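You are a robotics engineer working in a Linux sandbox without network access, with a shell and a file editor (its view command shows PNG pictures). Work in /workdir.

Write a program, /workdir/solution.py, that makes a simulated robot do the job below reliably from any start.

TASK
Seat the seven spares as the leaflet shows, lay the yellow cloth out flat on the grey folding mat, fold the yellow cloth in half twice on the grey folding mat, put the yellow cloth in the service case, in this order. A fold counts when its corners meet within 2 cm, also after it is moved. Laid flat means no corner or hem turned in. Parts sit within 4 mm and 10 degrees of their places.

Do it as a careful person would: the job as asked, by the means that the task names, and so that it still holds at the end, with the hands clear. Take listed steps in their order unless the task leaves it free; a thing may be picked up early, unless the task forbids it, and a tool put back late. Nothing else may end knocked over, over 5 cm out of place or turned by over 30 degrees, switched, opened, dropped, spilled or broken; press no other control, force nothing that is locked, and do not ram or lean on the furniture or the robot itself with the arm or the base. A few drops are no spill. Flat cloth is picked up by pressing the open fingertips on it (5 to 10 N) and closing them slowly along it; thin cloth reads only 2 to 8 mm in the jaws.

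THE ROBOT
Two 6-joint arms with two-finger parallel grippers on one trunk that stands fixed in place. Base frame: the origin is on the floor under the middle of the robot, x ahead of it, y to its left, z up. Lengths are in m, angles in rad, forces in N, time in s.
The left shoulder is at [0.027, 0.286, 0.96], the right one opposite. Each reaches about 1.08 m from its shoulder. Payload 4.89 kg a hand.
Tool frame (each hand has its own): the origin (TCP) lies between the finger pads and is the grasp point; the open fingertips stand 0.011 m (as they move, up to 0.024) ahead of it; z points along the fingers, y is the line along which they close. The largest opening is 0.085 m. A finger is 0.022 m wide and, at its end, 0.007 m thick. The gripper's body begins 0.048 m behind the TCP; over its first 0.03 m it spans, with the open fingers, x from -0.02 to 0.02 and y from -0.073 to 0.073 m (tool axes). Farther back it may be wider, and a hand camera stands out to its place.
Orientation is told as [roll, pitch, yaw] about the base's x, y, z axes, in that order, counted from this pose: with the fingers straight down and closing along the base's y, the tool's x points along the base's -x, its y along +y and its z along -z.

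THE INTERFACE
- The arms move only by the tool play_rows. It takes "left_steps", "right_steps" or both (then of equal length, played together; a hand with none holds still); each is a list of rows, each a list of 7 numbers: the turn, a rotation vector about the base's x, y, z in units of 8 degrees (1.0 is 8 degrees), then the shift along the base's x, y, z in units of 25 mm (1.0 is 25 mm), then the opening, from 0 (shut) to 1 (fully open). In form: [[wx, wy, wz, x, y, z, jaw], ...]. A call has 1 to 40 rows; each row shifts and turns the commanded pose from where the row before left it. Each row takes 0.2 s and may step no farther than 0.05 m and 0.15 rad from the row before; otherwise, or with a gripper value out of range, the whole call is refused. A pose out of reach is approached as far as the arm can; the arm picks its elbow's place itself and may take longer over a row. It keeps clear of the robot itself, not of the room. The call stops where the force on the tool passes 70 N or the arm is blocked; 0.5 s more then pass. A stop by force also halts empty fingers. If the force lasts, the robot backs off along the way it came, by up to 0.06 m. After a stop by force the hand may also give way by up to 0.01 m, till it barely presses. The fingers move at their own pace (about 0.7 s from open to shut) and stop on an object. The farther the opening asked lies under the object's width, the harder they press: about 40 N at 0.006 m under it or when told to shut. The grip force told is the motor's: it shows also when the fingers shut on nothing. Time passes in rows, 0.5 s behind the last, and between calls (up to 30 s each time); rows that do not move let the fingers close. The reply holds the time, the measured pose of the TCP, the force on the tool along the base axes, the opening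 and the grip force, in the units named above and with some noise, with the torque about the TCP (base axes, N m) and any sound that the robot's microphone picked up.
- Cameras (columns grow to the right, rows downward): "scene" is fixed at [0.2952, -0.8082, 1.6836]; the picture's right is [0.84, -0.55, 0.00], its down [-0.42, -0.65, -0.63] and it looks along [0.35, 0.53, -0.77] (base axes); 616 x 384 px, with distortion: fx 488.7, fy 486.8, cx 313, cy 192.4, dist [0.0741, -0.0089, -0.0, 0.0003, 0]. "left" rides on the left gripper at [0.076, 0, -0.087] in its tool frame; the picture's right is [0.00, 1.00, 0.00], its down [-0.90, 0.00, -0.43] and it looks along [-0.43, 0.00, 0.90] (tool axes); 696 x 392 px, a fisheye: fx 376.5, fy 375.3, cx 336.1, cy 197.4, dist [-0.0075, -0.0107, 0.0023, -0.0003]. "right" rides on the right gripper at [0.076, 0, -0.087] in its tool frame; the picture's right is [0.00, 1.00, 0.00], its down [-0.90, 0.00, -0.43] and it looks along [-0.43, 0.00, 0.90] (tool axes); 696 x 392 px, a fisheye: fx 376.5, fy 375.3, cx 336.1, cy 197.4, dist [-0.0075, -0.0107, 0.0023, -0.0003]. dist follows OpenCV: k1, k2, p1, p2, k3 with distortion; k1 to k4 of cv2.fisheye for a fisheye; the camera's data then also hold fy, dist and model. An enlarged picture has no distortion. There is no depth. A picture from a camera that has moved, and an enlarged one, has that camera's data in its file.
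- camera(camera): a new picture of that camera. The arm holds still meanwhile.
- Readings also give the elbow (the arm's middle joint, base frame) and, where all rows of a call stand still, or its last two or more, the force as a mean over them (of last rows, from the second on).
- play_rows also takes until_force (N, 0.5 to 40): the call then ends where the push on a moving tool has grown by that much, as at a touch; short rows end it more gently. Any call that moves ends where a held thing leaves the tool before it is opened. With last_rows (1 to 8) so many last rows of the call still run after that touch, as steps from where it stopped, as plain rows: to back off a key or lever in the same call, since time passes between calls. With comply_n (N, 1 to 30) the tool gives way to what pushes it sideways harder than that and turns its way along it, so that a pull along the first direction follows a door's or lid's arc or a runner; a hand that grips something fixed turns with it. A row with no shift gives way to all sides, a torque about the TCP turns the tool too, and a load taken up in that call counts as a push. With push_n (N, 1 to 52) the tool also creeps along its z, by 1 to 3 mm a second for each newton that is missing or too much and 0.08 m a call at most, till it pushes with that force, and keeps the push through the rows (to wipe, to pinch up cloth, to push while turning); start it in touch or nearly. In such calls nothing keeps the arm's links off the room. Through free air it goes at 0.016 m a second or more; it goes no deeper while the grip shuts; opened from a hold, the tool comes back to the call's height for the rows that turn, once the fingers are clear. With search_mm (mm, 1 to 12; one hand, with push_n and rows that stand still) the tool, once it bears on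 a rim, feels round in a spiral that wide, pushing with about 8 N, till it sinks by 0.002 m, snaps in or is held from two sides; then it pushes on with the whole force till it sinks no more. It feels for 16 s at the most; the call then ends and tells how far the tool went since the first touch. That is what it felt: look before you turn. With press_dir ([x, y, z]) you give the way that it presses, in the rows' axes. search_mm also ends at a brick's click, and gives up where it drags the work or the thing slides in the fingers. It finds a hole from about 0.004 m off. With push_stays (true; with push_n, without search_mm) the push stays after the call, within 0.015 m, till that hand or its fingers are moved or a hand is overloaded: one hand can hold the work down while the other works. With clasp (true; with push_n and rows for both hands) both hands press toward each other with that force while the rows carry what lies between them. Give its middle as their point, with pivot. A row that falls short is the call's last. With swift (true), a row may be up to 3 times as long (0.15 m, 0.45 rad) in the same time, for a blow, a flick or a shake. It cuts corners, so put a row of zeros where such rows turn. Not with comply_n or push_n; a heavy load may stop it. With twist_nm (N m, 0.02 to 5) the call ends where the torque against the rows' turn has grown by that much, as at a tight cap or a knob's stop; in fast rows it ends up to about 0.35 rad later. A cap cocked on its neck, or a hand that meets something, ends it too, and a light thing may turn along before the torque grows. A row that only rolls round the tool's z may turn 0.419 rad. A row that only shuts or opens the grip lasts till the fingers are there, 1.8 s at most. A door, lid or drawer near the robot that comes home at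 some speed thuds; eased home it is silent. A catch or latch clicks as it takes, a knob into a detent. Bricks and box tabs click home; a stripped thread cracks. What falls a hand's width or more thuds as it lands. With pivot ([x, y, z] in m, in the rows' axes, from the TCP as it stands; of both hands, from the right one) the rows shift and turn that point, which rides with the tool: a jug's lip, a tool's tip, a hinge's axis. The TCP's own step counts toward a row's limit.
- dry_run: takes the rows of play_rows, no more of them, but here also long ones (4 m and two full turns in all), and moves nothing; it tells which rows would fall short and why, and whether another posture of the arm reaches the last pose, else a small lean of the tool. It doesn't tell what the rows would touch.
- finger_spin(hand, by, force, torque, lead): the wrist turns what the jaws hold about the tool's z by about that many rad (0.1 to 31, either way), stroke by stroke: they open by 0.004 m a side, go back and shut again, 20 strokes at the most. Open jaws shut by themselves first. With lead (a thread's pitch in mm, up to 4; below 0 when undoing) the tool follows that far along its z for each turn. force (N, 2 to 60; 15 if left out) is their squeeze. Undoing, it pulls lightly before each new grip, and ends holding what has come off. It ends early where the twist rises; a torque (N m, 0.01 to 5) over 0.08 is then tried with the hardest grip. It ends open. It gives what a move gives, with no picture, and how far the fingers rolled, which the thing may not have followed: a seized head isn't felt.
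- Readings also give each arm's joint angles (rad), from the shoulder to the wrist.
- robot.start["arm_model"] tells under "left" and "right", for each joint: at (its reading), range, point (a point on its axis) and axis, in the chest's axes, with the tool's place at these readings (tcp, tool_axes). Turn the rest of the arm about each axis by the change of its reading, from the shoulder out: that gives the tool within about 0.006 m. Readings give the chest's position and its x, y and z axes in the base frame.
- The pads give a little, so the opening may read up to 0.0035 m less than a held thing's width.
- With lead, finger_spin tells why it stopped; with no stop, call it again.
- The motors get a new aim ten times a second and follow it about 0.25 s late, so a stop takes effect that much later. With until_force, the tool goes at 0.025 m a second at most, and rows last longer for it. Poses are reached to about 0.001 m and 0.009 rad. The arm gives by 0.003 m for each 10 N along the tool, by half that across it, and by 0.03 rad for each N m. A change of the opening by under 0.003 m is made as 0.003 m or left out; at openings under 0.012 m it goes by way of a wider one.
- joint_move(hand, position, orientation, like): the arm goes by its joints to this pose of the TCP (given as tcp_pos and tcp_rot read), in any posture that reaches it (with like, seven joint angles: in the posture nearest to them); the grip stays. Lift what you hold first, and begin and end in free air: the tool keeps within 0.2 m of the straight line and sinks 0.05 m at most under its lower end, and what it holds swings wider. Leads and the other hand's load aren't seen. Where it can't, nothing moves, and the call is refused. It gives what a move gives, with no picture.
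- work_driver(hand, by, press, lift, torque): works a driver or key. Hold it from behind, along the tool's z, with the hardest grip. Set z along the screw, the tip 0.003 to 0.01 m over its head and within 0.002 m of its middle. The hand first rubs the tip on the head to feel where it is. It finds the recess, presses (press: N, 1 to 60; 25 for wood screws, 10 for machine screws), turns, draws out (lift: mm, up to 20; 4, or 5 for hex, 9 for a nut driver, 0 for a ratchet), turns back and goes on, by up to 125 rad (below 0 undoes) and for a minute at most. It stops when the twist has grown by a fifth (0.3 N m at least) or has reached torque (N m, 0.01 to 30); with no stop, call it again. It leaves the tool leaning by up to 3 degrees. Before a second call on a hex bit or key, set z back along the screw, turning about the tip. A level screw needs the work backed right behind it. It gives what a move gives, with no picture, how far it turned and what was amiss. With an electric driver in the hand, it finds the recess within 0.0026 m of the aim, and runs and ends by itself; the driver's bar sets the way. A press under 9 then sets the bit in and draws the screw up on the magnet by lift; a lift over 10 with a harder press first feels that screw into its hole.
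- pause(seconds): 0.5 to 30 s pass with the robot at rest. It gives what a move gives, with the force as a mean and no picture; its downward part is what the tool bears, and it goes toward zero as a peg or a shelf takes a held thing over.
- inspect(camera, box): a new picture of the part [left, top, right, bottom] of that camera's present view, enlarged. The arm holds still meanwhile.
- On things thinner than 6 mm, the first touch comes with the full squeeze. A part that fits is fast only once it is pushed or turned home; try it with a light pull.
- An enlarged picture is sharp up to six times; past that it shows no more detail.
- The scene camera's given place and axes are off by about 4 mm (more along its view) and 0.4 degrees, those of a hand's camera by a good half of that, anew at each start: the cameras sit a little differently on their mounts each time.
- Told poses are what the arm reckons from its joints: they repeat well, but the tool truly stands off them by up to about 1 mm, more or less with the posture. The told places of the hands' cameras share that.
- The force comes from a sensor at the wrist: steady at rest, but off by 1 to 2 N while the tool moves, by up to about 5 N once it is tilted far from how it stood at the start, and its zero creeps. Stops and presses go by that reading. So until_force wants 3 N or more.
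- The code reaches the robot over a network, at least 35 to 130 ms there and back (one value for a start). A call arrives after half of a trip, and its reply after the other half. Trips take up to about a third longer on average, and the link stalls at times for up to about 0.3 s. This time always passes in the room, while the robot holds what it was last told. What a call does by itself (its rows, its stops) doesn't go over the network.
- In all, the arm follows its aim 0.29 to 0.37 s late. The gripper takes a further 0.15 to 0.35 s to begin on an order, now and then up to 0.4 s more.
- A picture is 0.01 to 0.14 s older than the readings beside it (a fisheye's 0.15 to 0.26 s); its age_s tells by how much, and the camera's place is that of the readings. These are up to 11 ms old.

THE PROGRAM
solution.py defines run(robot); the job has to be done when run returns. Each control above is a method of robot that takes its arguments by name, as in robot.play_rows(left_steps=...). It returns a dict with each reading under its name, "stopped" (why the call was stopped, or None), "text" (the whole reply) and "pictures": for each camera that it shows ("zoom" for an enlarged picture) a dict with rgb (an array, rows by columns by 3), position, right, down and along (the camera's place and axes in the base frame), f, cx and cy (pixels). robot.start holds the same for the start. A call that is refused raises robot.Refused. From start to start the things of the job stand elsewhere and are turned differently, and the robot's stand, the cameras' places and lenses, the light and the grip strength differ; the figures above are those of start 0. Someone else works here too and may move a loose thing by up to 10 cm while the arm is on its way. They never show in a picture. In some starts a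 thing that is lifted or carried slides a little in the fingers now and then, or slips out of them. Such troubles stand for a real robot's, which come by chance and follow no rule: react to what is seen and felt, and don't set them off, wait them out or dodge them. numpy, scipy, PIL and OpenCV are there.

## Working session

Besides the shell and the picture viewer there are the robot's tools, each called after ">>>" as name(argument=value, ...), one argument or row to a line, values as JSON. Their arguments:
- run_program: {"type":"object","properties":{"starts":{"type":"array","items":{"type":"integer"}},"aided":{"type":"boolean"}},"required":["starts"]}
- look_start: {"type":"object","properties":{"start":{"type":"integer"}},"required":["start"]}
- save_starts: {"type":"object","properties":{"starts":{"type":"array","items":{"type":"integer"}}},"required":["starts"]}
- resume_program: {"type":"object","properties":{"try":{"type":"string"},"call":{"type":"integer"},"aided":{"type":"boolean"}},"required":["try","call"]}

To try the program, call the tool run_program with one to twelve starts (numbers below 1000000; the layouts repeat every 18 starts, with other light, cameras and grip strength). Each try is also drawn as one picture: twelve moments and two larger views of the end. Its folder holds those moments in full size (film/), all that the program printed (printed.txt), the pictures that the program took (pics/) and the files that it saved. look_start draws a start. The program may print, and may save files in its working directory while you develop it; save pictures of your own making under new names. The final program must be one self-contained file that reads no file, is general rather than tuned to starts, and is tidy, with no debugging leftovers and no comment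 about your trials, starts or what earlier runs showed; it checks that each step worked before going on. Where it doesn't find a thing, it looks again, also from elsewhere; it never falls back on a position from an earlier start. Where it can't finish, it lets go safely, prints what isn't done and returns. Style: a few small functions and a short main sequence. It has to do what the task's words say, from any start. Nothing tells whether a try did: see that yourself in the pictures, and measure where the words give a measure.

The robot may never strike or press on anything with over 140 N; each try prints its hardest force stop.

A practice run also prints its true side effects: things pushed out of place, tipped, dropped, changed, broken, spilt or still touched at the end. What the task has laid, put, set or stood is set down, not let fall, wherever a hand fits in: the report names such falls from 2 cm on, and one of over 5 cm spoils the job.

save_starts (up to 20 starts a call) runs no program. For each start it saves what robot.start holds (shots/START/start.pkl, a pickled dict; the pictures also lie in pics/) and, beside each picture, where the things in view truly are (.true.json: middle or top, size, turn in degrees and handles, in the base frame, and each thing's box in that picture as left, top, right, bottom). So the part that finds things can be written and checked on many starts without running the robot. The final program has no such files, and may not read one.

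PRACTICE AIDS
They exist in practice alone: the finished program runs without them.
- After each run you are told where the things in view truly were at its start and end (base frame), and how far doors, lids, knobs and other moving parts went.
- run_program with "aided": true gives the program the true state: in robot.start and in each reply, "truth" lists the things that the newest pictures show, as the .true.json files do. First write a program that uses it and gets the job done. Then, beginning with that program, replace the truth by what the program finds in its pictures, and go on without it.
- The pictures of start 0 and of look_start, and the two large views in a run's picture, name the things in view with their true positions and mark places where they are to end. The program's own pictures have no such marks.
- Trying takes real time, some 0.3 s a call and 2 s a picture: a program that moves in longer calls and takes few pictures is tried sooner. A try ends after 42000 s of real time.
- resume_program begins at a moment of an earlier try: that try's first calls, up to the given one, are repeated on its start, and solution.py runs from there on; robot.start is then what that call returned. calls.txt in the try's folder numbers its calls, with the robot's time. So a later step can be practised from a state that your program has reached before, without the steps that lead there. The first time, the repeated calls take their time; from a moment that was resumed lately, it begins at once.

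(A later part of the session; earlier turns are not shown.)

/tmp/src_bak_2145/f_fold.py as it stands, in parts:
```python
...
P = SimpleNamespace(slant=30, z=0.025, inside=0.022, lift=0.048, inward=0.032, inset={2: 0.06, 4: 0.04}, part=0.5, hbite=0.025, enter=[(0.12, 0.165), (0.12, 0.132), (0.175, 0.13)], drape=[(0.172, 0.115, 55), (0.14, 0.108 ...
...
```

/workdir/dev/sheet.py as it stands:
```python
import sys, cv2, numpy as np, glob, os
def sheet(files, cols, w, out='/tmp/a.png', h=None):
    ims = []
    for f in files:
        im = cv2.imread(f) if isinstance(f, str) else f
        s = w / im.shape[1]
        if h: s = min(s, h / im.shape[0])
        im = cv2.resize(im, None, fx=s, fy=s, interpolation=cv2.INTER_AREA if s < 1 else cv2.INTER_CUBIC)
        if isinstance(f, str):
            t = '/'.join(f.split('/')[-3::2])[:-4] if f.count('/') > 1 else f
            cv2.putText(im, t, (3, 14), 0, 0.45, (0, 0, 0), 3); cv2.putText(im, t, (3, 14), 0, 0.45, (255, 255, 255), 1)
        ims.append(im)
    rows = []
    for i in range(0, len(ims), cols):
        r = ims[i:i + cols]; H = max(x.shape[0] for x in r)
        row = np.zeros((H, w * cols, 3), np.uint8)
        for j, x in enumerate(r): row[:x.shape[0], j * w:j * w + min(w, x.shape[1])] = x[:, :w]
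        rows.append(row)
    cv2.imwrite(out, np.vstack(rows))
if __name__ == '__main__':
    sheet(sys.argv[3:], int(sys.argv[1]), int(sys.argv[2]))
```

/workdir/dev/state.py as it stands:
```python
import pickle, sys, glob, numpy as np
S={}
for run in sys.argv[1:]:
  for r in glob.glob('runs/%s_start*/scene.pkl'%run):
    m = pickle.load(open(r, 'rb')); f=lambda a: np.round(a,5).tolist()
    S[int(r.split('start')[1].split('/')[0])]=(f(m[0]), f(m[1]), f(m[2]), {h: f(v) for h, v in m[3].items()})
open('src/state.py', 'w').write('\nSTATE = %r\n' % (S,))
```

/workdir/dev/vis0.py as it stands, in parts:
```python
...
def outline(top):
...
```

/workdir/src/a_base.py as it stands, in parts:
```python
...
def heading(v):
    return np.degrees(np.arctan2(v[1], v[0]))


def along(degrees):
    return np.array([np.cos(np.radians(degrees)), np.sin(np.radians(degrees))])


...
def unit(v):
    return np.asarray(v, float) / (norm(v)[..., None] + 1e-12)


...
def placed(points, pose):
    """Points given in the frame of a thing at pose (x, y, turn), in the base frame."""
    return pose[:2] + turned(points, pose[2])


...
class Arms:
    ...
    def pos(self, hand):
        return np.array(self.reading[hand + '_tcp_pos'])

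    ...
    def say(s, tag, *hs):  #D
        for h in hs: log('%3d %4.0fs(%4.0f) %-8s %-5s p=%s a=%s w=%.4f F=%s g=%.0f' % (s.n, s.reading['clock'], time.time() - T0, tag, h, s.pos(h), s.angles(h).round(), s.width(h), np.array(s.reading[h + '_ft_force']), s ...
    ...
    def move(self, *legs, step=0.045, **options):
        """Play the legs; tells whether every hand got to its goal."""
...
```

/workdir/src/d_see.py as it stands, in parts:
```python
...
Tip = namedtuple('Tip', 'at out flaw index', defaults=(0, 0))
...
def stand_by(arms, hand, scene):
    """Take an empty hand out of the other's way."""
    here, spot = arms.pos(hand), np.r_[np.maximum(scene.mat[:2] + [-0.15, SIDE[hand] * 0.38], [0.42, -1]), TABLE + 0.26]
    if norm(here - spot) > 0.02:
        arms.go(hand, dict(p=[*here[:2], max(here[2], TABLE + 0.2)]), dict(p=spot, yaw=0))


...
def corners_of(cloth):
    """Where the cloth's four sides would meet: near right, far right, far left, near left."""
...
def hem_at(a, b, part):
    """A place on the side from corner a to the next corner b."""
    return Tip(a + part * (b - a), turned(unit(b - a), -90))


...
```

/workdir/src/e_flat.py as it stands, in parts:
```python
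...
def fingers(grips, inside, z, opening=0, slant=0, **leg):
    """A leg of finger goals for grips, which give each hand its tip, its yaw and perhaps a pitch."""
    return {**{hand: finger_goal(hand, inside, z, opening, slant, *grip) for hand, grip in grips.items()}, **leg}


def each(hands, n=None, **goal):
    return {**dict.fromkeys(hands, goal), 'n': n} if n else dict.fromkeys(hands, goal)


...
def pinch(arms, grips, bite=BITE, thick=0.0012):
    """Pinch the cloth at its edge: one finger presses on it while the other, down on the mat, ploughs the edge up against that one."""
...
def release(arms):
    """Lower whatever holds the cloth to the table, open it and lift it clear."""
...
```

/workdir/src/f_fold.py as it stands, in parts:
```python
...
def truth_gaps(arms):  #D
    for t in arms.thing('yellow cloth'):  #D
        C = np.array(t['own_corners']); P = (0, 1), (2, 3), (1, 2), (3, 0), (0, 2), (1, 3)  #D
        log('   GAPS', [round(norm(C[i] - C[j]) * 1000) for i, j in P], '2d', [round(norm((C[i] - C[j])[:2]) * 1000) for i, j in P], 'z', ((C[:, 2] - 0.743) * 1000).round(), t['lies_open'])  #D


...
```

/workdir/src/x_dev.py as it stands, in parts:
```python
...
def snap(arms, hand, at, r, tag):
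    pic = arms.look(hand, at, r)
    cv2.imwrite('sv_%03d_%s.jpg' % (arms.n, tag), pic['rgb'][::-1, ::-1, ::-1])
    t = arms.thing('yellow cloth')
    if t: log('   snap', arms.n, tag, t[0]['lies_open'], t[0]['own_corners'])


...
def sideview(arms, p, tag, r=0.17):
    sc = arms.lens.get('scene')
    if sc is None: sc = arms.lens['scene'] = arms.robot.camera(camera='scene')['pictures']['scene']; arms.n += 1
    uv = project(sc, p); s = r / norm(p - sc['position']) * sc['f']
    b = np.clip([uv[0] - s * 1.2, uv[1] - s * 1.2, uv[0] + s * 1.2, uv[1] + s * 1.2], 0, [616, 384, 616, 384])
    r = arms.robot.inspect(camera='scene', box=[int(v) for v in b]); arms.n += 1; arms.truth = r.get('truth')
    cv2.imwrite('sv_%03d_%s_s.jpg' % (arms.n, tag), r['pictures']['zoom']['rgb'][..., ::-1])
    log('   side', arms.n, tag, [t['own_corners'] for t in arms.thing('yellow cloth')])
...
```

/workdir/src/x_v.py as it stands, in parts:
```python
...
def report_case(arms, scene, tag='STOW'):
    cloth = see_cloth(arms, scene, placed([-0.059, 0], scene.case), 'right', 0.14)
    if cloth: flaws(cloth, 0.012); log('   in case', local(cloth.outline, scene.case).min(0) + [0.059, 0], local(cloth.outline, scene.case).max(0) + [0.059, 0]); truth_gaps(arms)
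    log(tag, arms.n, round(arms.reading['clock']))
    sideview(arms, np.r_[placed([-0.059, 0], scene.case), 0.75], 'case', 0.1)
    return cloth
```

```bash
cd /workdir; cat src/a_base.py; cat src/m_h1.py src/m_cloth.py src/x_v.py src/x_dev.py; cat b.sh build.sh
```

```text
"""Pack the service case: seat the seven spares, then flatten the cloth, fold it twice and stow it."""
from collections import namedtuple
from itertools import chain, permutations
from types import SimpleNamespace

import cv2
import numpy as np
from scipy.ndimage import gaussian_filter1d, maximum_filter1d
from scipy.optimize import least_squares
from scipy.spatial.transform import Rotation
import pickle, time  #D
T0 = time.time()  #D
np.set_printoptions(precision=4, suppress=True, linewidth=200)  #D
def log(*a):  #D
    with open('log.txt', 'a') as f: print(*a, file=f)  #D

HANDS = ('left', 'right')
ARM_ROOT = {'left': np.array([0.06, 0.42, 0.96]), 'right': np.array([0.06, -0.42, 0.96])}
OPEN = 0.085
TABLE = 0.74


class Unfinished(Exception):
    """A step of the job could not be done."""


# ---------------------------------------------------------------- geometry

def wrap(angle, period=360):
    return (angle + period / 2) % period - period / 2


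def heading(v):
    return np.degrees(np.arctan2(v[1], v[0]))


def along(degrees):
    return np.array([np.cos(np.radians(degrees)), np.sin(np.radians(degrees))])


def norm(v):
    return np.linalg.norm(v, axis=-1)


def unit(v):
    return np.asarray(v, float) / (norm(v)[..., None] + 1e-12)


def turned(points, degrees):
    c, s = along(degrees)
    return np.asarray(points, float) @ np.array([[c, s], [-s, c]])


def placed(points, pose):
    """Points given in the frame of a thing at pose (x, y, turn), in the base frame."""
    return pose[:2] + turned(points, pose[2])


def local(points, pose):
    """The reverse of placed."""
    return turned(np.asarray(points)[..., :2] - pose[:2], -pose[2])


def axes(yaw, pitch=0, roll=0):
    """Tool axes; pitch swings the fingers forward and roll to the left, as seen at that yaw."""
    return Rotation.from_euler('yxz', [-pitch, roll, yaw], degrees=True).as_matrix() @ np.diag([-1, 1, -1])


def tip_ahead(opening):
    return np.interp(opening, [0, 0.02, 0.04, 0.06, OPEN], [0.0245, 0.024, 0.022, 0.0185, 0.011])


def reaches(hand, point, yaw, pitch=0, roll=0):
    """Whether the upper arm and forearm can span the way to the wrist in this pose."""
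    fingers = axes(yaw, pitch, roll)[:, 2]
    wrist = point - 0.2421 * fingers - ARM_ROOT[hand]
    offset = np.degrees(np.arcsin(min(1, 0.134 / norm(wrist[:2]))))
    ahead = np.r_[along(heading(wrist) + (offset if hand == 'left' else -offset)), 0]
    link = unit(np.cross(fingers, [-ahead[1], ahead[0], 0]))
    span = wrist - 0.1 * link * np.sign(link @ ahead)
    return np.hypot(span @ ahead, span[2]) < 0.797


def lean(hand, point, yaw, level=False):
    """The least (pitch, roll) that brings a point within reach; level keeps both fingertips equally high."""
    way = along(heading(point - ARM_ROOT[hand]) - yaw)
    if level:
        way = np.array([np.sign(way[0]), 0])
    return way * next((tilt for tilt in range(50) if reaches(hand, point, yaw, *way * tilt)), 50)


# ---------------------------------------------------------------- the robot

class Arms:
    """Moves and looks. A goal holds any of: p (place), by (shift), yaw, tilt (pitch, roll), w (opening)."""

    def __init__(self, robot):
        self.robot, self.reading = robot, robot.start
        if 'left_tcp_pos' not in self.reading: self.reading = robot.pause(seconds=0.5)  #D
        self.jaw = {hand: OPEN for hand in HANDS}
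        self.jaw = {h: min(OPEN, self.width(h)) if self.width(h) > 0.012 else 0. for h in HANDS}  #D
        self.lens = {hand: robot.camera(camera=hand)['pictures'][hand] for hand in HANDS}
        self.mount = {hand: np.zeros(6) for hand in HANDS}
        self.n = 2; self.truth = None  #D

    def pos(self, hand):
        return np.array(self.reading[hand + '_tcp_pos'])

    def angles(self, hand):
        pitch, roll, yaw = Rotation.from_euler('xyz', self.reading[hand + '_tcp_rot']).as_euler('yxz', degrees=True)
        middle = -35 if hand == 'left' else 35
        return np.array([middle + wrap(yaw - middle), -pitch, roll])

    def width(self, hand):
        return self.reading[hand + '_width']

    def say(s, tag, *hs):  #D
        for h in hs: log('%3d %4.0fs(%4.0f) %-8s %-5s p=%s a=%s w=%.4f F=%s g=%.0f' % (s.n, s.reading['clock'], time.time() - T0, tag, h, s.pos(h), s.angles(h).round(), s.width(h), np.array(s.reading[h + '_ft_force']), s.reading[h + '_finger_force']))  #D
    def thing(s, name):  #D
        return [t for t in s.truth or [] if name in t['name']]  #D
    def rows(self, legs, step):
        """Rows for the legs, each a dict of goals by hand, and where they end."""
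        now = {hand: np.r_[self.pos(hand), self.angles(hand), self.jaw[hand]]
               for hand in HANDS if any(hand in leg for leg in legs)}
        rows = {hand: [] for hand in now}
        for leg in legs:
            then = {}
            for hand, old in now.items():
                goal = leg.get(hand, {})
                point = goal.get('p', old[:3]) + np.array(goal.get('by', (0, 0, 0)))
                yaw = goal.get('yaw', old[3])
                tilt = goal.get('tilt', lean(hand, point, yaw) if 'p' in goal else old[4:6])
                then[hand] = np.r_[point, yaw, tilt, goal.get('w', old[6])]
            count = leg.get('n') or int(max(max(norm((then[h] - now[h])[:3]) / leg.get('step', step),
                                                norm((then[h] - now[h])[3:6]) / 7.5) for h in now)) + 1
            for hand in now:
                path = np.linspace(now[hand], then[hand], count + 1)
                for a, b in zip(path, path[1:]):
                    turn = Rotation.from_matrix(axes(*b[3:6]) @ axes(*a[3:6]).T).as_rotvec(degrees=True)
                    opening = b[6] if 'n' in leg else then[hand][6]
                    rows[hand].append(np.r_[turn / 8, (b - a)[:3] / 0.025, np.clip(opening / OPEN, 0, 1)].tolist())
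            now = then
        return rows, now

    def move(self, *legs, step=0.045, **options):
        """Play the legs; tells whether every hand got to its goal."""
        rows, end = self.rows(legs, step)
        for first in range(0, len(next(iter(rows.values()))), 40):
            steps = {hand + '_steps': rows[hand][first:first + 40] for hand in rows}
            self.reading = self.robot.play_rows(**steps, **options)
            self.n += 1  #D
            if self.reading['stopped']:
                if 'as much as was asked' not in self.reading['stopped']: log('  STOPPED', self.n, self.reading['stopped'])  #D
                break
        self.jaw.update({hand: end[hand][6] for hand in end})
        for h in end:  #D
            if norm(end[h][:3] - self.pos(h)) > 0.008 and not options: log('  SHORT', self.n, h, end[h], self.pos(h), self.angles(h), [l for l in self.reading['text'].split('\n') if not l.startswith(('left_', 'right_', 'chest', 'clock'))])  #D
        if 'sound' in self.reading['text'] or 'hear' in self.reading['text']: log('  SOUND', self.n, [l for l in self.reading['text'].split('\n') if 'sound' in l or 'hear' in l])  #D
        return not self.reading['stopped'] and all(norm(end[hand][:3] - self.pos(hand)) < 0.006 for hand in end)

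    def can(self, *legs):
        """Whether the arms could play the legs."""
        rows, _ = self.rows(legs, 0.2)
        self.n += 1  #D
        return 'fall short' not in self.robot.dry_run(**{hand + '_steps': rows[hand] for hand in rows})['text']

    def go(self, hand, *goals, **options):
        return self.move(*[{hand: goal} for goal in goals], **options)

    def park(self, hand):
        """Lift a hand and draw it back to its own side."""
        here = self.pos(hand)
        self.go(hand, dict(p=[*here[:2], max(here[2], TABLE + 0.2)]),
                dict(p=[0.38, 0.58 if hand == 'left' else -0.58, TABLE + 0.42], yaw=0))

    def look(self, hand, at=None, radius=None):
        """A still picture from a hand: its whole view, or enlarged round a point."""
        self.reading = self.robot.pause(seconds=0.5)
        if at is None:
            reply = self.robot.camera(camera=hand)
            self.n += 2; self.truth = reply.get('truth')  #D
            return trued(reply['pictures'][hand], self.mount[hand])
        frame = axes(*self.angles(hand))
        right, down, ahead = np.array([[0, 1, 0], [-0.9, 0, -0.43], [-0.43, 0, 0.9]]) @ frame.T
        view = dict(self.lens[hand], position=self.pos(hand) + frame @ [0.076, 0, -0.087],
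                    right=right, down=down, along=ahead)
        rim = project(view, [np.add(at, [*radius * along(a), 0]) for a in range(0, 360, 30)])
        low = np.clip(rim.min(0), 0, [636, 332])
        high = np.clip(rim.max(0), low + 60, [696, 392])
        reply = self.robot.inspect(camera=hand, box=[int(v) for v in (*low, *high)])
        self.n += 2; self.truth = reply.get('truth')  #D
        return trued(reply['pictures']['zoom'], self.mount[hand])

    def view(self, hand, at, radius, height, yaw=0, pitch=0, back=0.03):
        """Bring a hand as nearly over a point as it reaches, height above the table, and look at the point."""
        point = np.r_[at[:2] - along(yaw) * (back + height * np.tan(np.radians(pitch))), TABLE + height]
        while not reaches(hand, point, yaw, *lean(hand, point, yaw).clip(-10, 10) + [pitch, 0]):
            point[:2] -= 0.005 * unit(point[:2] - ARM_ROOT[hand][:2])
        tilt = (pitch, 0) if reaches(hand, point, yaw, pitch) else lean(hand, point, yaw).clip(-10, 10) + [pitch, 0]
        here = self.pos(hand)
        rise = [dict(p=[*here[:2], min(point[2], TABLE + 0.16)])] if here[2] < min(point[2], TABLE + 0.14) - 0.005 else []
        self.go(hand, *rise, dict(p=point, yaw=yaw, tilt=tilt))
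        return self.look(hand, at, radius)


def run(robot):
    try:
        vars(P).update(vars(variant()))
        arms, scene = resumed(robot, STATE[P.s])
        cloth = report(arms, scene, placed([-0.03, -0.05], scene.mat), 'START')
        if '1' in P.op:
            fold_once(arms, scene, cloth); release(arms)
            cloth = report(arms, scene, placed([-0.1, -0.05], scene.mat), 'FOLD1')
            sideview(arms, np.r_[cloth.outline.mean(0), 0.75], 'f1', 0.15)
        if '2' in P.op:
            fold_again(arms, scene, cloth); release(arms)
            cloth = report(arms, scene, placed([-0.03, -0.05], scene.mat), 'FOLD2')
            sideview(arms, np.r_[cloth.outline.mean(0), 0.75], 'f2', 0.1)
        if 'p' in P.op:
            press_crease(arms, scene, cloth)
            cloth = report(arms, scene, placed([-0.03, -0.05], scene.mat), 'PRESSED')
            sideview(arms, np.r_[cloth.outline.mean(0), 0.75], 'pressed', 0.1)
        if 'c' in P.op:
            stow_corner(arms, scene, cloth); release(arms); report_case(arms, scene)
        if 'd' in P.op:
            draw_out(arms, scene, cloth); release(arms)
            cloth = report(arms, scene, placed([-0.16, -0.05], scene.mat), 'DRAWN'); log('   out', scene.brink - corners_of(cloth)[[0, 3], 0])
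            sideview(arms, np.r_[cloth.outline.mean(0), 0.75], 'out', 0.1)
        if 's' in P.op:
            stow(arms, scene, cloth); release(arms); report_case(arms, scene)
        if 'r' in P.op:
            stand_by(arms, 'left', scene)
            for m in (0.638, 0.143), (0.688, 0.193), (0.738, 0.193), (0.788, 0.143), (0.688, 0.093), (0.788, -0.007):
                y = m[1] + np.clip(0.03 - 0.3 * m[1], -0.005, 0.03) + 0.057; b = m[0] - 0.218
                log(m, round(y, 3), [(pitch, next((sl for sl in range(50, 0, -5) if arms.can(*[on_hem({'right': (y, pitch, side)}, b - 0.045, z, sl, 0.06) for z in (0.03, -0.024)])), 0)) for side, pitch in ((1, 0), (1, -15), (-1, 0), (-1, 15))])
    except Exception:
        import traceback; log(traceback.format_exc()); print('BUG')


def run(robot):
    arms = Arms(robot)
    try:
        vars(P).update(vars(variant())); CAP[0] = 620
        scene = survey(arms); scene.filled = 7
        pickle.dump((scene.mat, scene.leaflet, scene.case, arms.mount), open('scene.pkl', 'wb'))
        pack_cloth(arms, scene)
    except Unfinished as e:
        print('not done:', e); log('not done', e)
    except Exception:
        import traceback; log(traceback.format_exc()); print('BUG')


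def variant():
    import fcntl
    with open('/workdir/queue.txt', 'r+') as f:
        fcntl.flock(f, fcntl.LOCK_EX); lines = f.read().split('\n'); f.seek(0); f.truncate(); f.write('\n'.join(lines[1:]))
    log('VARIANT', lines[0])
    return SimpleNamespace(**eval('dict(%s)' % lines[0]))


def report(arms, scene, at, tag):
    cloth = find_cloth(arms, scene, at)
    flaws(cloth, 0.012); truth_gaps(arms)
    log(tag, arms.n, round(arms.reading['clock']))
    return cloth


def report_case(arms, scene, tag='STOW'):
    cloth = see_cloth(arms, scene, placed([-0.059, 0], scene.case), 'right', 0.14)
    if cloth: flaws(cloth, 0.012); log('   in case', local(cloth.outline, scene.case).min(0) + [0.059, 0], local(cloth.outline, scene.case).max(0) + [0.059, 0]); truth_gaps(arms)
    log(tag, arms.n, round(arms.reading['clock']))
    sideview(arms, np.r_[placed([-0.059, 0], scene.case), 0.75], 'case', 0.1)
    return cloth


def truth_cloth(arms, hand='left'):
    r = arms.robot.camera(camera='scene'); arms.n += 1; arms.truth = r.get('truth')
    t = arms.thing('yellow cloth')[0]
    return np.array(t['own_corners']), t['lies_open']


def square(C):
    m = C.mean(0)
    return {k: C[np.argmax((C - m)[:, :2] @ v)] for k, v in dict(nl=(-1, 1), nr=(-1, -1), fl=(1, 1), fr=(1, -1)).items()}


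def snap(arms, hand, at, r, tag):
    pic = arms.look(hand, at, r)
    cv2.imwrite('sv_%03d_%s.jpg' % (arms.n, tag), pic['rgb'][::-1, ::-1, ::-1])
    t = arms.thing('yellow cloth')
    if t: log('   snap', arms.n, tag, t[0]['lies_open'], t[0]['own_corners'])


def observe(arms, hand, at, yaw, dist=0.16, height=0.09, pitch=40):
    arms.go(hand, dict(p=[*(at[:2] - along(yaw) * dist), TABLE + height + 0.08], yaw=yaw, tilt=(pitch, 0), w=OPEN), dict(by=[0, 0, -0.08]))


def topview(arms, mat, tag, side=True):
    arms.move({'right': dict(p=[mat[0] - 0.15, mat[1] - 0.36, 1.0], yaw=0), 'left': dict(w=OPEN, by=[0, 0, 0.1])})
    pic = arms.view('left', np.r_[mat[:2], MAT_TOP], 0.23, 0.36, 0, back=0.06)
    im = np.nan_to_num(sample(pic, grid(mat, 0.2, 0.0005), 0.744)).astype(np.uint8)[..., ::-1].copy()
    t = arms.thing('yellow cloth')[0]; C = np.array(t['own_corners'])
    for j, c in enumerate(C):
        q = ((c[:2] - mat[:2]) / 0.0005 + 400)[::-1].astype(int); cv2.circle(im, tuple(q), 4, (0, 0, 255), -1); cv2.putText(im, '%d' % round((c[2] - 0.743) * 1000), tuple(q + [6, -6]), 0, 0.8, (255, 0, 0), 2)
    cv2.imwrite('sv_%03d_%s.jpg' % (arms.n, tag), im)
    pickle.dump((pic, t, mat), open('sv_%03d_%s.pkl' % (arms.n, tag), 'wb'))
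    log('   top', arms.n, tag, t['lies_open'], C.tolist(), 'sides', norm(C - np.roll(C, 1, 0)).round(3), 'diag', norm(C - np.roll(C, 2, 0))[:2].round(3))
    if side: sideview(arms, np.r_[C.mean(0)[:2], 0.75], tag)
    return C


def sideview(arms, p, tag, r=0.17):
    sc = arms.lens.get('scene')
    if sc is None: sc = arms.lens['scene'] = arms.robot.camera(camera='scene')['pictures']['scene']; arms.n += 1
    uv = project(sc, p); s = r / norm(p - sc['position']) * sc['f']
    b = np.clip([uv[0] - s * 1.2, uv[1] - s * 1.2, uv[0] + s * 1.2, uv[1] + s * 1.2], 0, [616, 384, 616, 384])
    r = arms.robot.inspect(camera='scene', box=[int(v) for v in b]); arms.n += 1; arms.truth = r.get('truth')
    cv2.imwrite('sv_%03d_%s_s.jpg' % (arms.n, tag), r['pictures']['zoom']['rgb'][..., ::-1])
    log('   side', arms.n, tag, [t['own_corners'] for t in arms.thing('yellow cloth')])
MAT_TOP = TABLE + 0.002


def resumed(robot, state):
    arms = Arms(robot)
    mat, leaflet, case, mount = state
    arms.mount = {h: np.array(m) for h, m in mount.items()}
    return arms, SimpleNamespace(mat=np.array(mat), brink=mat[0] - 0.218, leaflet=np.array(leaflet), case=np.array(case), loose=[], filled=7)
#!/bin/bash
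./build.sh a_base.py b_see.py c_spares.py d_see.py e_flat.py $( [ -f src/f_fold.py ] && echo f_fold.py ) x_dev.py state.py "$@"
#!/bin/bash
# usage: build.sh files...   (dev build);  FINAL=1 build.sh files...
cd /workdir/src
if [ -n "$FINAL" ]; then cat "$@" | grep -v '#D$' > ../solution.py; else cat "$@" > ../solution.py; fi
cd ..; python3 -c "import ast;ast.parse(open('solution.py').read())" && wc -l solution.py
```

```bash
cd /workdir; cat src/d_see.py; cat show.sh; cat src/state.py | cut -c1-200 | head -30
```

```text
# ---------------------------------------------------------------- seeing the cloth

CLOTH, CLOTH_TOP = 0.273, MAT_TOP + 0.002
SIDE = {'left': 1, 'right': -1}
Tip = namedtuple('Tip', 'at out flaw index', defaults=(0, 0))
Cloth = namedtuple('Cloth', 'outline area tips pic')


def cross(a, b):
    return a[..., 0] * b[..., 1] - a[..., 1] * b[..., 0]


def fit_line(points):
    """A point on the best line, its direction from the first point to the last, and the largest miss."""
    middle = points.mean(0)
    way = np.linalg.svd(points - middle, full_matrices=False)[2][0]
    return middle, way * np.sign(way @ (points[-1] - points[0])), abs(cross(points - middle, way)).max()


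def meet(a, b):
    return a[0] + a[1] * cross(b[0] - a[0], b[1]) / (cross(a[1], b[1]) + 1e-9)


def tips_of(outline):
    """The outline's sharp turns; the flaw tells how unlike a true corner each one looks."""
    before, after = outline - np.roll(outline, 12, 0), np.roll(outline, -12, 0) - outline
    turn = np.arctan2(cross(before, after), (before * after).sum(1))
    tips = []
    for i in np.flatnonzero((turn > 0.6) & (turn == maximum_filter1d(turn, 25, mode='wrap'))):
        a, b = (fit_line(outline.take(i + way * np.arange(4, 24), 0, mode='wrap')) for way in (-1, 1))
        angle = np.degrees(np.arccos(np.clip(a[1] @ b[1], -1, 1)))
        flaw = max(0, (angle - 98) / 10, (75 - angle) / 40) + norm(meet(a, b) - outline[i]) / 0.004 + max(a[2], b[2]) / 0.003
        tips.append(Tip(outline[i], -unit(a[1] + b[1]), min(flaw, 9), i))
    return tips


def trace(pic, mid, half, scene, px=0.0006):
    """The largest yellow patch near mid, with its outline anticlockwise in 1 mm steps; None if there is none."""
    places = grid(mid, half, px)
    mask = (paint(blur(sample(pic, places, CLOTH_TOP), 1), 'yellow') > 0.5) & ~off_limits(places, scene)
    _, patches = cv2.connectedComponents(cv2.morphologyEx(np.uint8(mask), cv2.MORPH_CLOSE, np.ones((5, 5))))
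    sizes = np.bincount(patches[mask], minlength=1)
    if sizes.max() * px ** 2 < 0.005:
        return None
    border = cv2.findContours(np.uint8(patches == sizes.argmax()), cv2.RETR_EXTERNAL, cv2.CHAIN_APPROX_NONE)[0][0][:, 0]
    points = gaussian_filter1d(places[border[:, 1], border[:, 0]], 1, axis=0, mode='wrap')
    area = cross(points, np.roll(points, -1, 0)).sum() / 2
    points = points[::int(np.sign(area))]
    way = np.r_[0, norm(np.diff(points, axis=0)).cumsum()]
    outline = np.c_[tuple(np.interp(np.arange(0, way[-1], 0.001), way, part) for part in points.T)]
    return Cloth(outline, abs(area) / CLOTH ** 2, tips_of(outline), pic)


def stand_by(arms, hand, scene):
    """Take an empty hand out of the other's way."""
    here, spot = arms.pos(hand), np.r_[np.maximum(scene.mat[:2] + [-0.15, SIDE[hand] * 0.38], [0.42, -1]), TABLE + 0.26]
    if norm(here - spot) > 0.02:
        arms.go(hand, dict(p=[*here[:2], max(here[2], TABLE + 0.2)]), dict(p=spot, yaw=0))


def see_cloth(arms, scene, at, hand='left', radius=0.24):
    """The cloth from above, the view centred on it; None if it is not near at."""
    for _ in range(3):
        arms.jaw[hand] = OPEN
        cloth = trace(arms.view(hand, np.r_[at[:2], CLOTH_TOP], radius, 0.16 + radius, back=0.33 * radius), at, radius + 0.04, scene)
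        if cloth is None:
            return None
        middle = (cloth.outline.min(0) + cloth.outline.max(0)) / 2
        pixels = project(cloth.pic, np.c_[cloth.outline, np.full(len(cloth.outline), CLOTH_TOP)])
        if pixels.min() > 8 and (pixels < np.subtract(cloth.pic['rgb'].shape[1::-1], 8)).all() and norm(middle - at[:2]) < 0.09:
            break
        at = middle
    draw(arms, cloth, middle, hand)  #D
    return cloth


def find_cloth(arms, scene, at):
    """The cloth near at or anywhere else on the table."""
    places = [at, *placed([[0, 0.28], [0, 0], [0.15, 0.3], [0, -0.3], [0, -0.6], [0, 0.55]], scene.mat)]
    for place in places:
        hand = 'left' if place[1] > scene.mat[1] - 0.2 else 'right'
        stand_by(arms, HANDS[hand == 'left'], scene)
        cloth = see_cloth(arms, scene, place, hand)
        if cloth:
            return cloth
    raise Unfinished('the cloth was not found')


def corners_of(cloth):
    """Where the cloth's four sides would meet: near right, far right, far left, near left."""
    centre, _, turn = cv2.minAreaRect(np.float32(cloth.outline))
    sides = []
    for way in wrap(turn, 90) + np.array([180, -90, 0, 90]):
        out, across = local(cloth.outline, np.r_[centre, way]).T
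        on_side = np.flatnonzero((out > 0) & (abs(across) < 0.7 * abs(across).max()))
        sides.append(fit_line(cloth.outline[on_side]))
    return np.array([meet(a, b) for a, b in zip(sides, sides[1:] + sides[:1])])


def hem_at(a, b, part):
    """A place on the side from corner a to the next corner b."""
    return Tip(a + part * (b - a), turned(unit(b - a), -90))


def seams(cloth, px=0.0006):
    """Places inside the outline where an edge that lies on top shows as a line."""
    places = grid(cloth.outline.mean(0), 0.18, px)
    inside = cv2.fillPoly(np.zeros(places.shape[:2], np.uint8), [np.int32((cloth.outline - places[0, 0])[:, ::-1] / px)], 1)
    depth = cv2.distanceTransform(inside, cv2.DIST_L2, 3) * px
    shade, core = np.log(np.nan_to_num(sample(cloth.pic, places, CLOTH_TOP)[..., :2].mean(-1)) + 10), np.float32(depth > 0.003)
    shade, lines = core * (shade - blur(core * shade, 8) / (blur(core, 8) + 1e-6)), 0
    for turn in range(0, 180, 15):
        u, v = np.moveaxis(turned(np.dstack(np.mgrid[-20:21, -20:21]), turn), -1, 0)
        bell = np.exp(-(u / 10) ** 2 - (v / 1.7) ** 2)
        step, ridge = v * bell, (v ** 2 - np.average(v ** 2, weights=bell)) * bell
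        lines = np.maximum(lines, np.hypot(*[cv2.filter2D(shade, -1, kernel / abs(kernel).sum()) for kernel in (step, ridge)]))
    return places[(depth > 0.006) & (lines > 3.5 * np.median(lines[depth > 0.006]))]


def flaws(cloth, limit, marks=()):
    """The corners and hems that are turned in, by the outline and marks inside it; each flaw tells how far in it reaches."""
    corners, points = corners_of(cloth), np.vstack([cloth.outline, *marks])
    outs = turned(unit(np.roll(corners, -1, 0) - corners), -90)
    depths = ((corners - points[:, None]) * outs).sum(-1)
    size = depths.min(1) * (1 + (np.arange(len(points)) < len(cloth.outline))) * (depths.min(1) < 0.06)
    found = []
    while size.max() > limit:
        k = size.argmax()
        sides = depths[k] < depths[k].min() + 0.025
        found.append(Tip(points[k] + depths[k, sides] @ outs[sides], unit(outs[sides].sum(0)), size[k] * np.sqrt(sides.sum())))
        size[norm(points - points[k]) < 0.05] = 0
    log('   flaws', [(t.at.round(3).tolist(), round(heading(t.out)), round(t.flaw * 1000)) for t in found], 'sides', sides_of(corners).round(4), 'diag', norm(corners[:2] - corners[2:]).round(3))  #D
    return found


def sides_of(corners):
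    return norm(corners - np.roll(corners, -1, 0))


def corner_tips(arms, scene, cloth):
    """The tips of the cloth's corners; each one's flaw is its height, from the parallax to a second view."""
    middle = cloth.outline.mean(0)
    other = trace(arms.view('left', np.r_[middle, CLOTH_TOP], 0.24, 0.36, -90, back=0.1), middle, 0.28, scene)
    tips = []
    if other: pickle.dump((cloth.pic, other.pic, arms.thing('yellow cloth')), open('st_%03d.pkl' % arms.n, 'wb'))  #D
    for out in unit(corners_of(cloth) - middle) if other else []:
        seen = np.array([view.outline[view.outline @ out > (view.outline @ out).max() - 0.0012].mean(0) for view in (cloth, other)])
        eyes = np.array([view.pic['position'] for view in (cloth, other)])
        slopes = (seen - eyes[:, :2]) / (eyes[:, 2:] - CLOTH_TOP)
        height = (seen[0] - seen[1]) @ unit(slopes[0] - slopes[1]) / norm(slopes[0] - slopes[1])
        tips.append(Tip(seen[0] - height * slopes[0], out, height))
    for C in [np.array(t['own_corners']) for t in arms.thing('yellow cloth')]: log('   heights', [(round(t.flaw * 1000), round((C[norm(C[:, :2] - t.at).argmin(), 2] - 0.743) * 1000), round(norm(C[:, :2] - t.at).min() * 1000)) for t in tips])  #D
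    return tips


def edge_near(arms, hand, tip, lowest=False):
    """The edge of the cloth's top layer at a tip, or of whichever stands out farthest, from close by; None if there is none."""
    pic, pose = arms.look(hand, np.r_[tip.at, CLOTH_TOP], 0.04), np.r_[tip.at, heading(tip.out)]
    steps = np.dstack(np.mgrid[-0.03:0.02:0.0004, -0.013:0.013:0.0004])
    image = np.nan_to_num(blur(sample(pic, placed(steps, pose), CLOTH_TOP), 1))
    yellow = paint(image, 'yellow') > 0.5
    yellow &= lowest | (image[..., 0] > 0.45 * np.percentile(yellow * image[..., 0], 97))
    covered = yellow.sum(1) > 3
    ends = [end for end in np.flatnonzero(covered[:-1] & ~covered[1:]) if covered[max(0, end - 9):end].sum() == 9]
    log('   edge', hand, (steps[ends, 0, 0] * 1000).round(1))  #D
    if not ends:
        return None
    last = slice(ends[0] - 9, ends[0])
    edge = (steps[ends[-1], 0, 0], 0) if lowest else (steps[ends[0], 0, 0], steps[last][yellow[last]][:, 1].mean())
    return tip._replace(at=placed(edge, pose))


def draw(arms, cloth, mid, tag):  #D
    im = np.nan_to_num(sample(cloth.pic, grid(mid, 0.21, 0.0006), CLOTH_TOP)).astype(np.uint8)[..., ::-1].copy()  #D
    cr = lambda p: tuple(int(v) for v in ((np.asarray(p)[:2] - mid[:2]) / 0.0006 + 350)[::-1])  #D
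    for t in cloth.tips: cv2.circle(im, cr(t.at), 9, (255, 0, 0), 2); cv2.putText(im, '%.1f' % t.flaw, cr(t.at + 0.02 * t.out - [-0.005, 0.015]), 0, 1, (255, 255, 255), 3)  #D
    tr = (arms.thing('yellow cloth') or [None])[0]  #D
    for c in tr['own_corners'] if tr else []: cv2.circle(im, cr(c), 7, (0, 0, 255), -1); cv2.putText(im, '%d' % round((c[2] - 0.743) * 1000), cr(np.add(c, [0.008, 0.005, 0])), 0, 0.9, (0, 0, 255), 2)  #D
    cv2.imwrite('sv_%03d_%s.jpg' % (arms.n, tag), im); pickle.dump((cloth.pic, tr, mid), open('sv_%03d_%s.pkl' % (arms.n, tag), 'wb'))  #D
    log('   cloth', arms.n, tag, 'area %.2f' % cloth.area, tr and tr['lies_open'], tr and tr['own_corners'])  #D
#!/bin/bash
cd /workdir; R=$(ls -d runs/[01]* | tail -1); echo $R; cut -c1-${3:-180} $R/log.txt; python3 dev/sheet.py ${1:-4} ${2:-450} $(ls $R/sv_*.jpg)

STATE = {56: ([0.63889, 0.1441, -0.10448], [0.90065, -0.17811, 0.0], [0.61857, -0.15019, -0.1458], {'left': [-0.00185, 0.00094, 0.00097, 0.00039, 0.00062, 0.00265], 'right': [0.00354, 0.00088, 8e-05, 
```

```bash
cd /workdir; cat > src/x_s.py <<'EOF'


def stow_edge(arms, scene, cloth):
    stand_by(arms, 'left', scene)
    corners = corners_of(cloth)
    if P.where == 'hem':
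        tip = hem_at(corners[0], corners[1], P.part)
        grip = {'right': (tip, heading(tip.out) + 90 + P.flip)}
        goal = {'right': (Tip(placed([-0.059 + (P.part - 0.5) * 0.135, -P.fin], scene.case), along(scene.case[2] - 90)), scene.case[2] + P.flip)}
    else:
        out = unit(corners[1] - corners[3])
        tip = Tip(cloth.outline[(cloth.outline @ out).argmax()], out)
        grip = {'right': (tip, heading(out) + 90)}
        goal = {'right': (Tip(placed([-0.059 + P.fin, -P.fin], scene.case), along(scene.case[2] - 45)), scene.case[2] + 45)}
    if pinch(arms, grip, P.bite, P.thick):
        snap(arms, 'right', np.r_[tip.at, 0.765], 0.06, 'held'); truth_gaps(arms); sideview(arms, np.r_[cloth.outline.mean(0), 0.76], 'held', 0.1)
        for inside, z in P.up:
            arms.move(fingers(grip, inside, z), step=0.015)
        arms.say('hung', 'right'); sideview(arms, arms.pos('right') - [0, 0, 0.06], 'hung', 0.13); truth_gaps(arms)
        for inside, z, slant in P.lay_path:
            arms.move(fingers(goal, inside, z, 0, slant), step=0.012)
        arms.say('lay', 'right'); sideview(arms, np.r_[placed([-0.059, 0], scene.case), 0.76], 'lay', 0.12); truth_gaps(arms)
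        arms.move(each(goal, w=0.04), each(goal, 4), each(goal, 6, by=[*0.005 * goal['right'][0].out, 0.06]))
EOF
python3 - <<'EOF'
import re
s=open('/workdir/src/m_h1.py').read()
s=s.replace("        if 'd' in P.op:","        if 'e' in P.op:\n            stow_edge(arms, scene, cloth); release(arms); report_case(arms, scene)\n        if 'd' in P.op:")
open('/workdir/src/m_h1.py','w').write(s)
EOF
./b.sh x_v.py x_s.py m_h1.py
cat > queue.txt <<'EOF'
s=103, op='e', where='hem', part=0.5, flip=0, fin=0.07, bite=0.032, thick=0.005, up=[(0.01, 0.05)], lay_path=[(0.1, 0.055, 0), (0.035, 0.04, 0), (0.03, 0.014, 0)]
s=103, op='e', where='open', fin=0.07, bite=0.035, thick=0.005, up=[(0.05, 0.06), (0.1, 0.14), (0.15, 0.21)], lay_path=[(0.21, 0.21, 0), (0.21, 0.18, 0), (0.15, 0.135, 0), (0.09, 0.08, 0), (0.035, 0.015, 0)]
EOF
ls runs | tail -5
```

```text
1770 solution.py
113_start103
114_start103
115_start103
116_start103
117_start103
```

>>> resume_program(
  try="107_start103",
  call=216,
  aided=true,
)

```text
start 103: the program ran to its end; ended at 462 s after 28 calls; force stops 0; side effects: none; picture: runs/118_start103/film.png
truly, at the start (base frame, m): oil bottle middle [0.629, -0.302, 0.782], turned 110.0 degrees; grease pot middle [0.757, -0.445, 0.762], turned -88.0 degrees; filter cartridge middle [0.938, -0.156, 0.764], turned -130.0 degrees; spare relay middle [0.847, -0.306, 0.762], turned -53.0 degrees; shock absorber middle [0.693, -0.402, 0.77], turned -120.0 degrees; suction cup middle [0.921, -0.241, 0.761], turned -131.0 degrees; suction cup middle [0.77, -0.298, 0.761], turned 11.0 degrees; yellow cloth middle [0.667, 0.476, 0.757], its own corners [[0.698, 0.539, 0.741], [0.663, 0.471, 0.741], [0.618, 0.352, 0.748], [0.591,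 0.523, 0.741]], 27% lying open; grey folding mat top [0.738, 0.193, 0.742], turned -90.0 degrees; case top [0.661, -0.1, 0.744], turned -90.0 degrees; service case middle [0.72, -0.1, 0.752], turned -90.0 degrees
truly, at the end (base frame, m): oil bottle middle [0.629, -0.302, 0.782], turned 110.0 degrees; grease pot middle [0.757, -0.445, 0.762], turned -88.0 degrees; filter cartridge middle [0.938, -0.156, 0.764], turned -130.0 degrees; spare relay middle [0.847, -0.306, 0.762], turned -53.0 degrees; shock absorber middle [0.693, -0.402, 0.77], turned -120.0 degrees; suction cup middle [0.921, -0.241, 0.761], turned -131.0 degrees; suction cup middle [0.77, -0.298, 0.761], turned 11.0 degrees; yellow cloth middle [0.662, -0.095, 0.749], its own corners [[0.724, -0.162, 0.745], [0.725, -0.16, 0.752], [0.722, -0.162, 0.752], [0.679, -0.108, 0.745]], 25% lying open; grey folding mat top [0.738, 0.193, 0.742], turned -90.0 degrees; case top [0.661, -0.1, 0.744], turned -90.0 degrees; service case middle [0.72, -0.1, 0.752], turned -90.0 degrees; yellow plug middle [0.712, 0.864, 0.747], turned -90.0 degrees
```

```bash
cd /workdir; ./show.sh 4 450 200
```

```text
runs/118_start103
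VARIANT s=103, op='e', where='hem', part=0.5, flip=0, fin=0.07, bite=0.032, thick=0.005, up=[(0.01, 0.05)], lay_path=[(0.1, 0.055, 0), (0.035, 0.04, 0), (0.03, 0.014, 0)]
   cloth 5 left area 0.26 0.26 [[0.776, 0.043, 0.746], [0.776, 0.044, 0.755], [0.773, 0.041, 0.755], [0.776, 0.044, 0.743]]
   flaws [] sides [0.1393 0.1409 0.1389 0.1402] diag [0.198 0.198]
   GAPS [9, 13, 4, 3, 10, 12] 2d [1, 4, 4, 1, 4, 0] z [ 3. 12. 12.  0.] 0.26
START 5 432
   edge right [0.]
 12  446s(  23) shut     right p=[0.7065 0.06   0.768 ] a=[-0.  0. 13.] w=0.0108 F=[-0.2 -1.7  6.8] g=25
 13  447s(  29) pinch    right p=[0.7068 0.0598 0.7752] a=[-0.  0. 13.] w=0.0104 F=[ 0.   0.3 -0.5] g=24
   snap 15 held 0.23 [[0.766, 0.043, 0.743], [0.768, 0.043, 0.756], [0.766, 0.045, 0.774], [0.751, 0.047, 0.743]]
   GAPS [13, 34, 18, 16, 31, 22] 2d [2, 15, 3, 16, 2, 17] z [ 0. 13. 31.  0.] 0.23
   side 17 held [[[0.766, 0.043, 0.743], [0.768, 0.043, 0.756], [0.766, 0.045, 0.774], [0.751, 0.047, 0.743]]]
 18  450s(  41) hung     right p=[0.7084 0.0513 0.8167] a=[-1.  0. -0.] w=0.0108 F=[ 0.1 -0.2 -0.3] g=24
   side 19 hung [[[0.768, 0.027, 0.793], [0.77, 0.032, 0.803], [0.768, 0.036, 0.813], [0.739, 0.026, 0.754]]]
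   GAPS [11, 66, 11, 49, 22, 58] 2d [5, 31, 4, 29, 9, 32] z [50. 60. 70. 11.] 0.22
 22  456s(  67) lay      right p=[ 0.6598 -0.1408  0.7812] a=[-0. -0. -0.] w=0.0108 F=[-0.1  0.6  0.9] g=24
   side 23 lay [[[0.719, -0.166, 0.751], [0.723, -0.158, 0.768], [0.719, -0.156, 0.78], [0.679, -0.114, 0.745]]]
   GAPS [19, 68, 13, 66, 31, 66] 2d [9, 58, 4, 66, 10, 62] z [ 8. 25. 37.  2.] 0.23
   cloth 27 right area 0.26 0.25 [[0.724, -0.162, 0.745], [0.725, -0.16, 0.752], [0.722, -0.162, 0.752], [0.679, -0.108, 0.745]]
   flaws [] sides [0.1359 0.1395 0.1409 0.14  ] diag [0.199 0.194]
   in case [-0.0685 -0.0655] [0.0723 0.0781]
   GAPS [7, 69, 4, 70, 7, 70] 2d [2, 69, 4, 70, 2, 69] z [2. 9. 9. 2.] 0.25
STOW 27 462
   side 28 case [[[0.724, -0.162, 0.745], [0.725, -0.16, 0.752], [0.722, -0.162, 0.752], [0.679, -0.108, 0.745]]]
```

View /tmp/a.png

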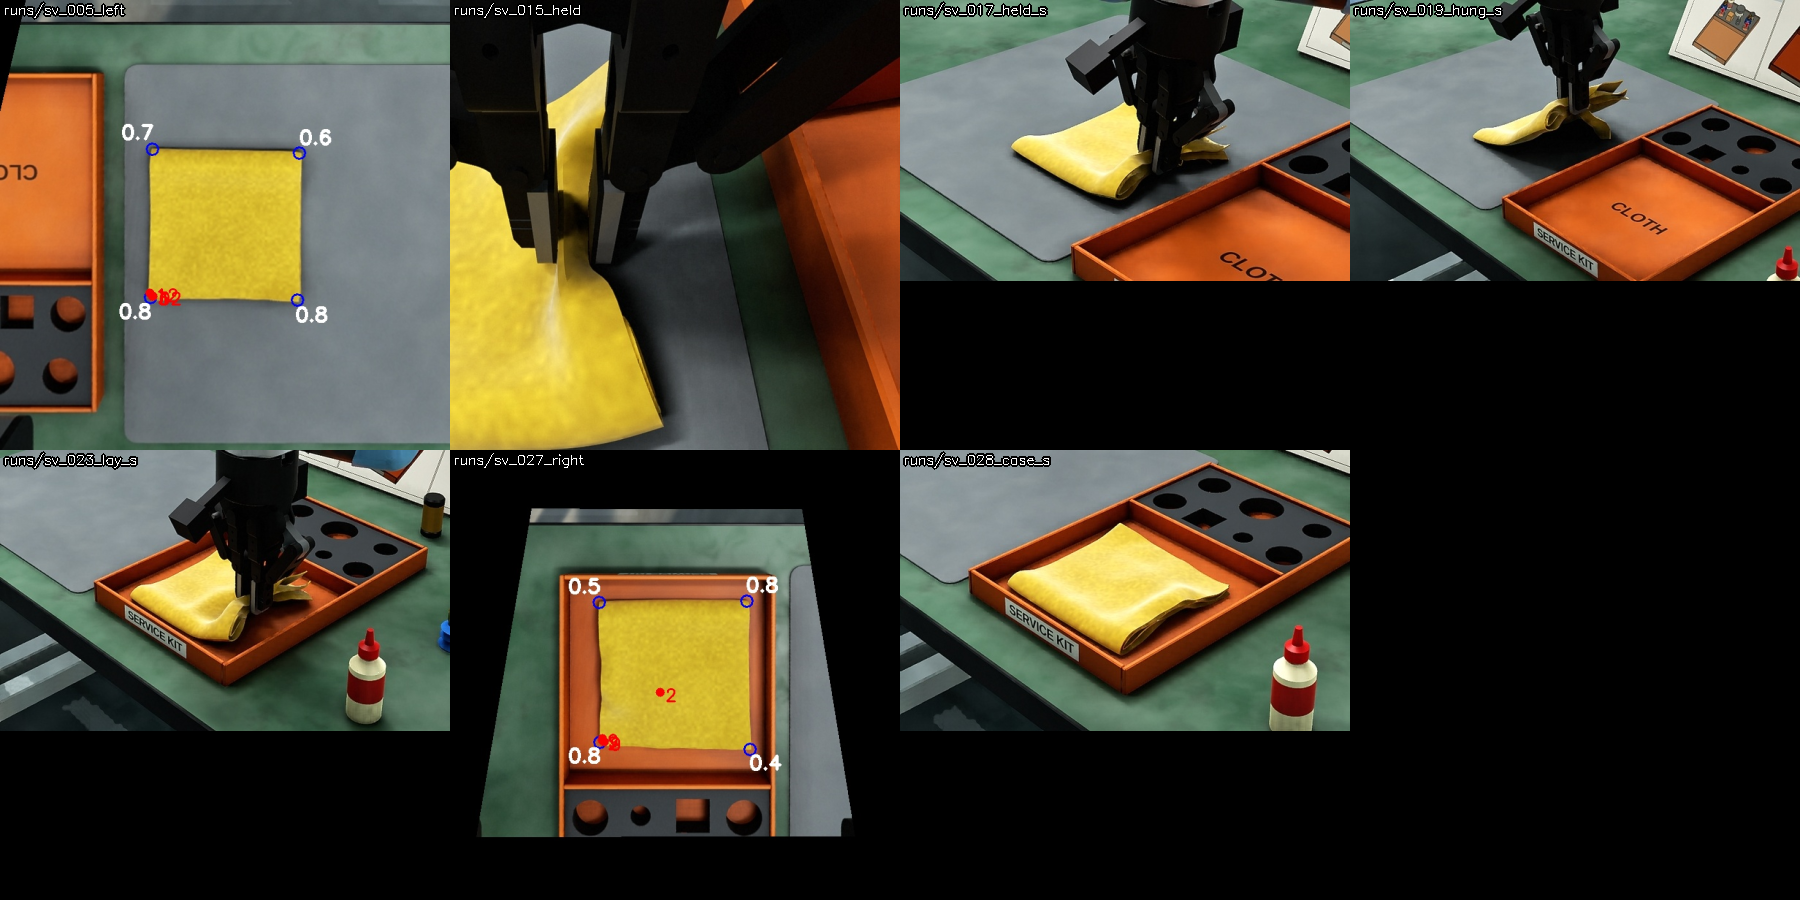

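>>> resume_program(
  try="107_start103",
  call=216,
  aided=true,
)

```text
start 103: the program ran to its end; ended at 478 s after 32 calls; force stops 0; side effects: none; picture: runs/119_start103/film.png
truly, at the start (base frame, m): oil bottle middle [0.629, -0.302, 0.782], turned 110.0 degrees; grease pot middle [0.757, -0.445, 0.762], turned -88.0 degrees; filter cartridge middle [0.938, -0.156, 0.764], turned -130.0 degrees; spare relay middle [0.847, -0.306, 0.762], turned -53.0 degrees; shock absorber middle [0.693, -0.402, 0.77], turned -120.0 degrees; suction cup middle [0.921, -0.241, 0.761], turned -131.0 degrees; suction cup middle [0.77, -0.298, 0.761], turned 11.0 degrees; yellow cloth middle [0.667, 0.476, 0.757], its own corners [[0.698, 0.539, 0.741], [0.663, 0.471, 0.741], [0.618, 0.352, 0.748], [0.591, 0.523, 0.741]], 27% lying open; grey folding mat top [0.738, 0.193, 0.742], turned -90.0 degrees; case top [0.661, -0.1, 0.744], turned -90.0 degrees; service case middle [0.72, -0.1, 0.752], turned -90.0 degrees
truly, at the end (base frame, m): oil bottle middle [0.629, -0.302, 0.782], turned 110.0 degrees; grease pot middle [0.757, -0.445, 0.762], turned -88.0 degrees; filter cartridge middle [0.938, -0.156, 0.764], turned -130.0 degrees; spare relay middle [0.847, -0.306, 0.762], turned -53.0 degrees; shock absorber middle [0.693, -0.402, 0.77], turned -120.0 degrees; suction cup middle [0.921, -0.241, 0.761], turned -131.0 degrees; suction cup middle [0.77, -0.298, 0.761], turned 11.0 degrees; yellow cloth middle [0.656, -0.107, 0.751], its own corners [[0.721, -0.166, 0.745], [0.718, -0.171, 0.753], [0.719, -0.177, 0.765], [0.679, -0.178, 0.745]], 27% lying open; grey folding mat top [0.738, 0.193, 0.742], turned -90.0 degrees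; case top [0.661, -0.1, 0.744], turned -90.0 degrees; service case middle [0.72, -0.1, 0.752], turned -90.0 degrees; yellow plug middle [0.712, 0.864, 0.747], turned -90.0 degrees
```

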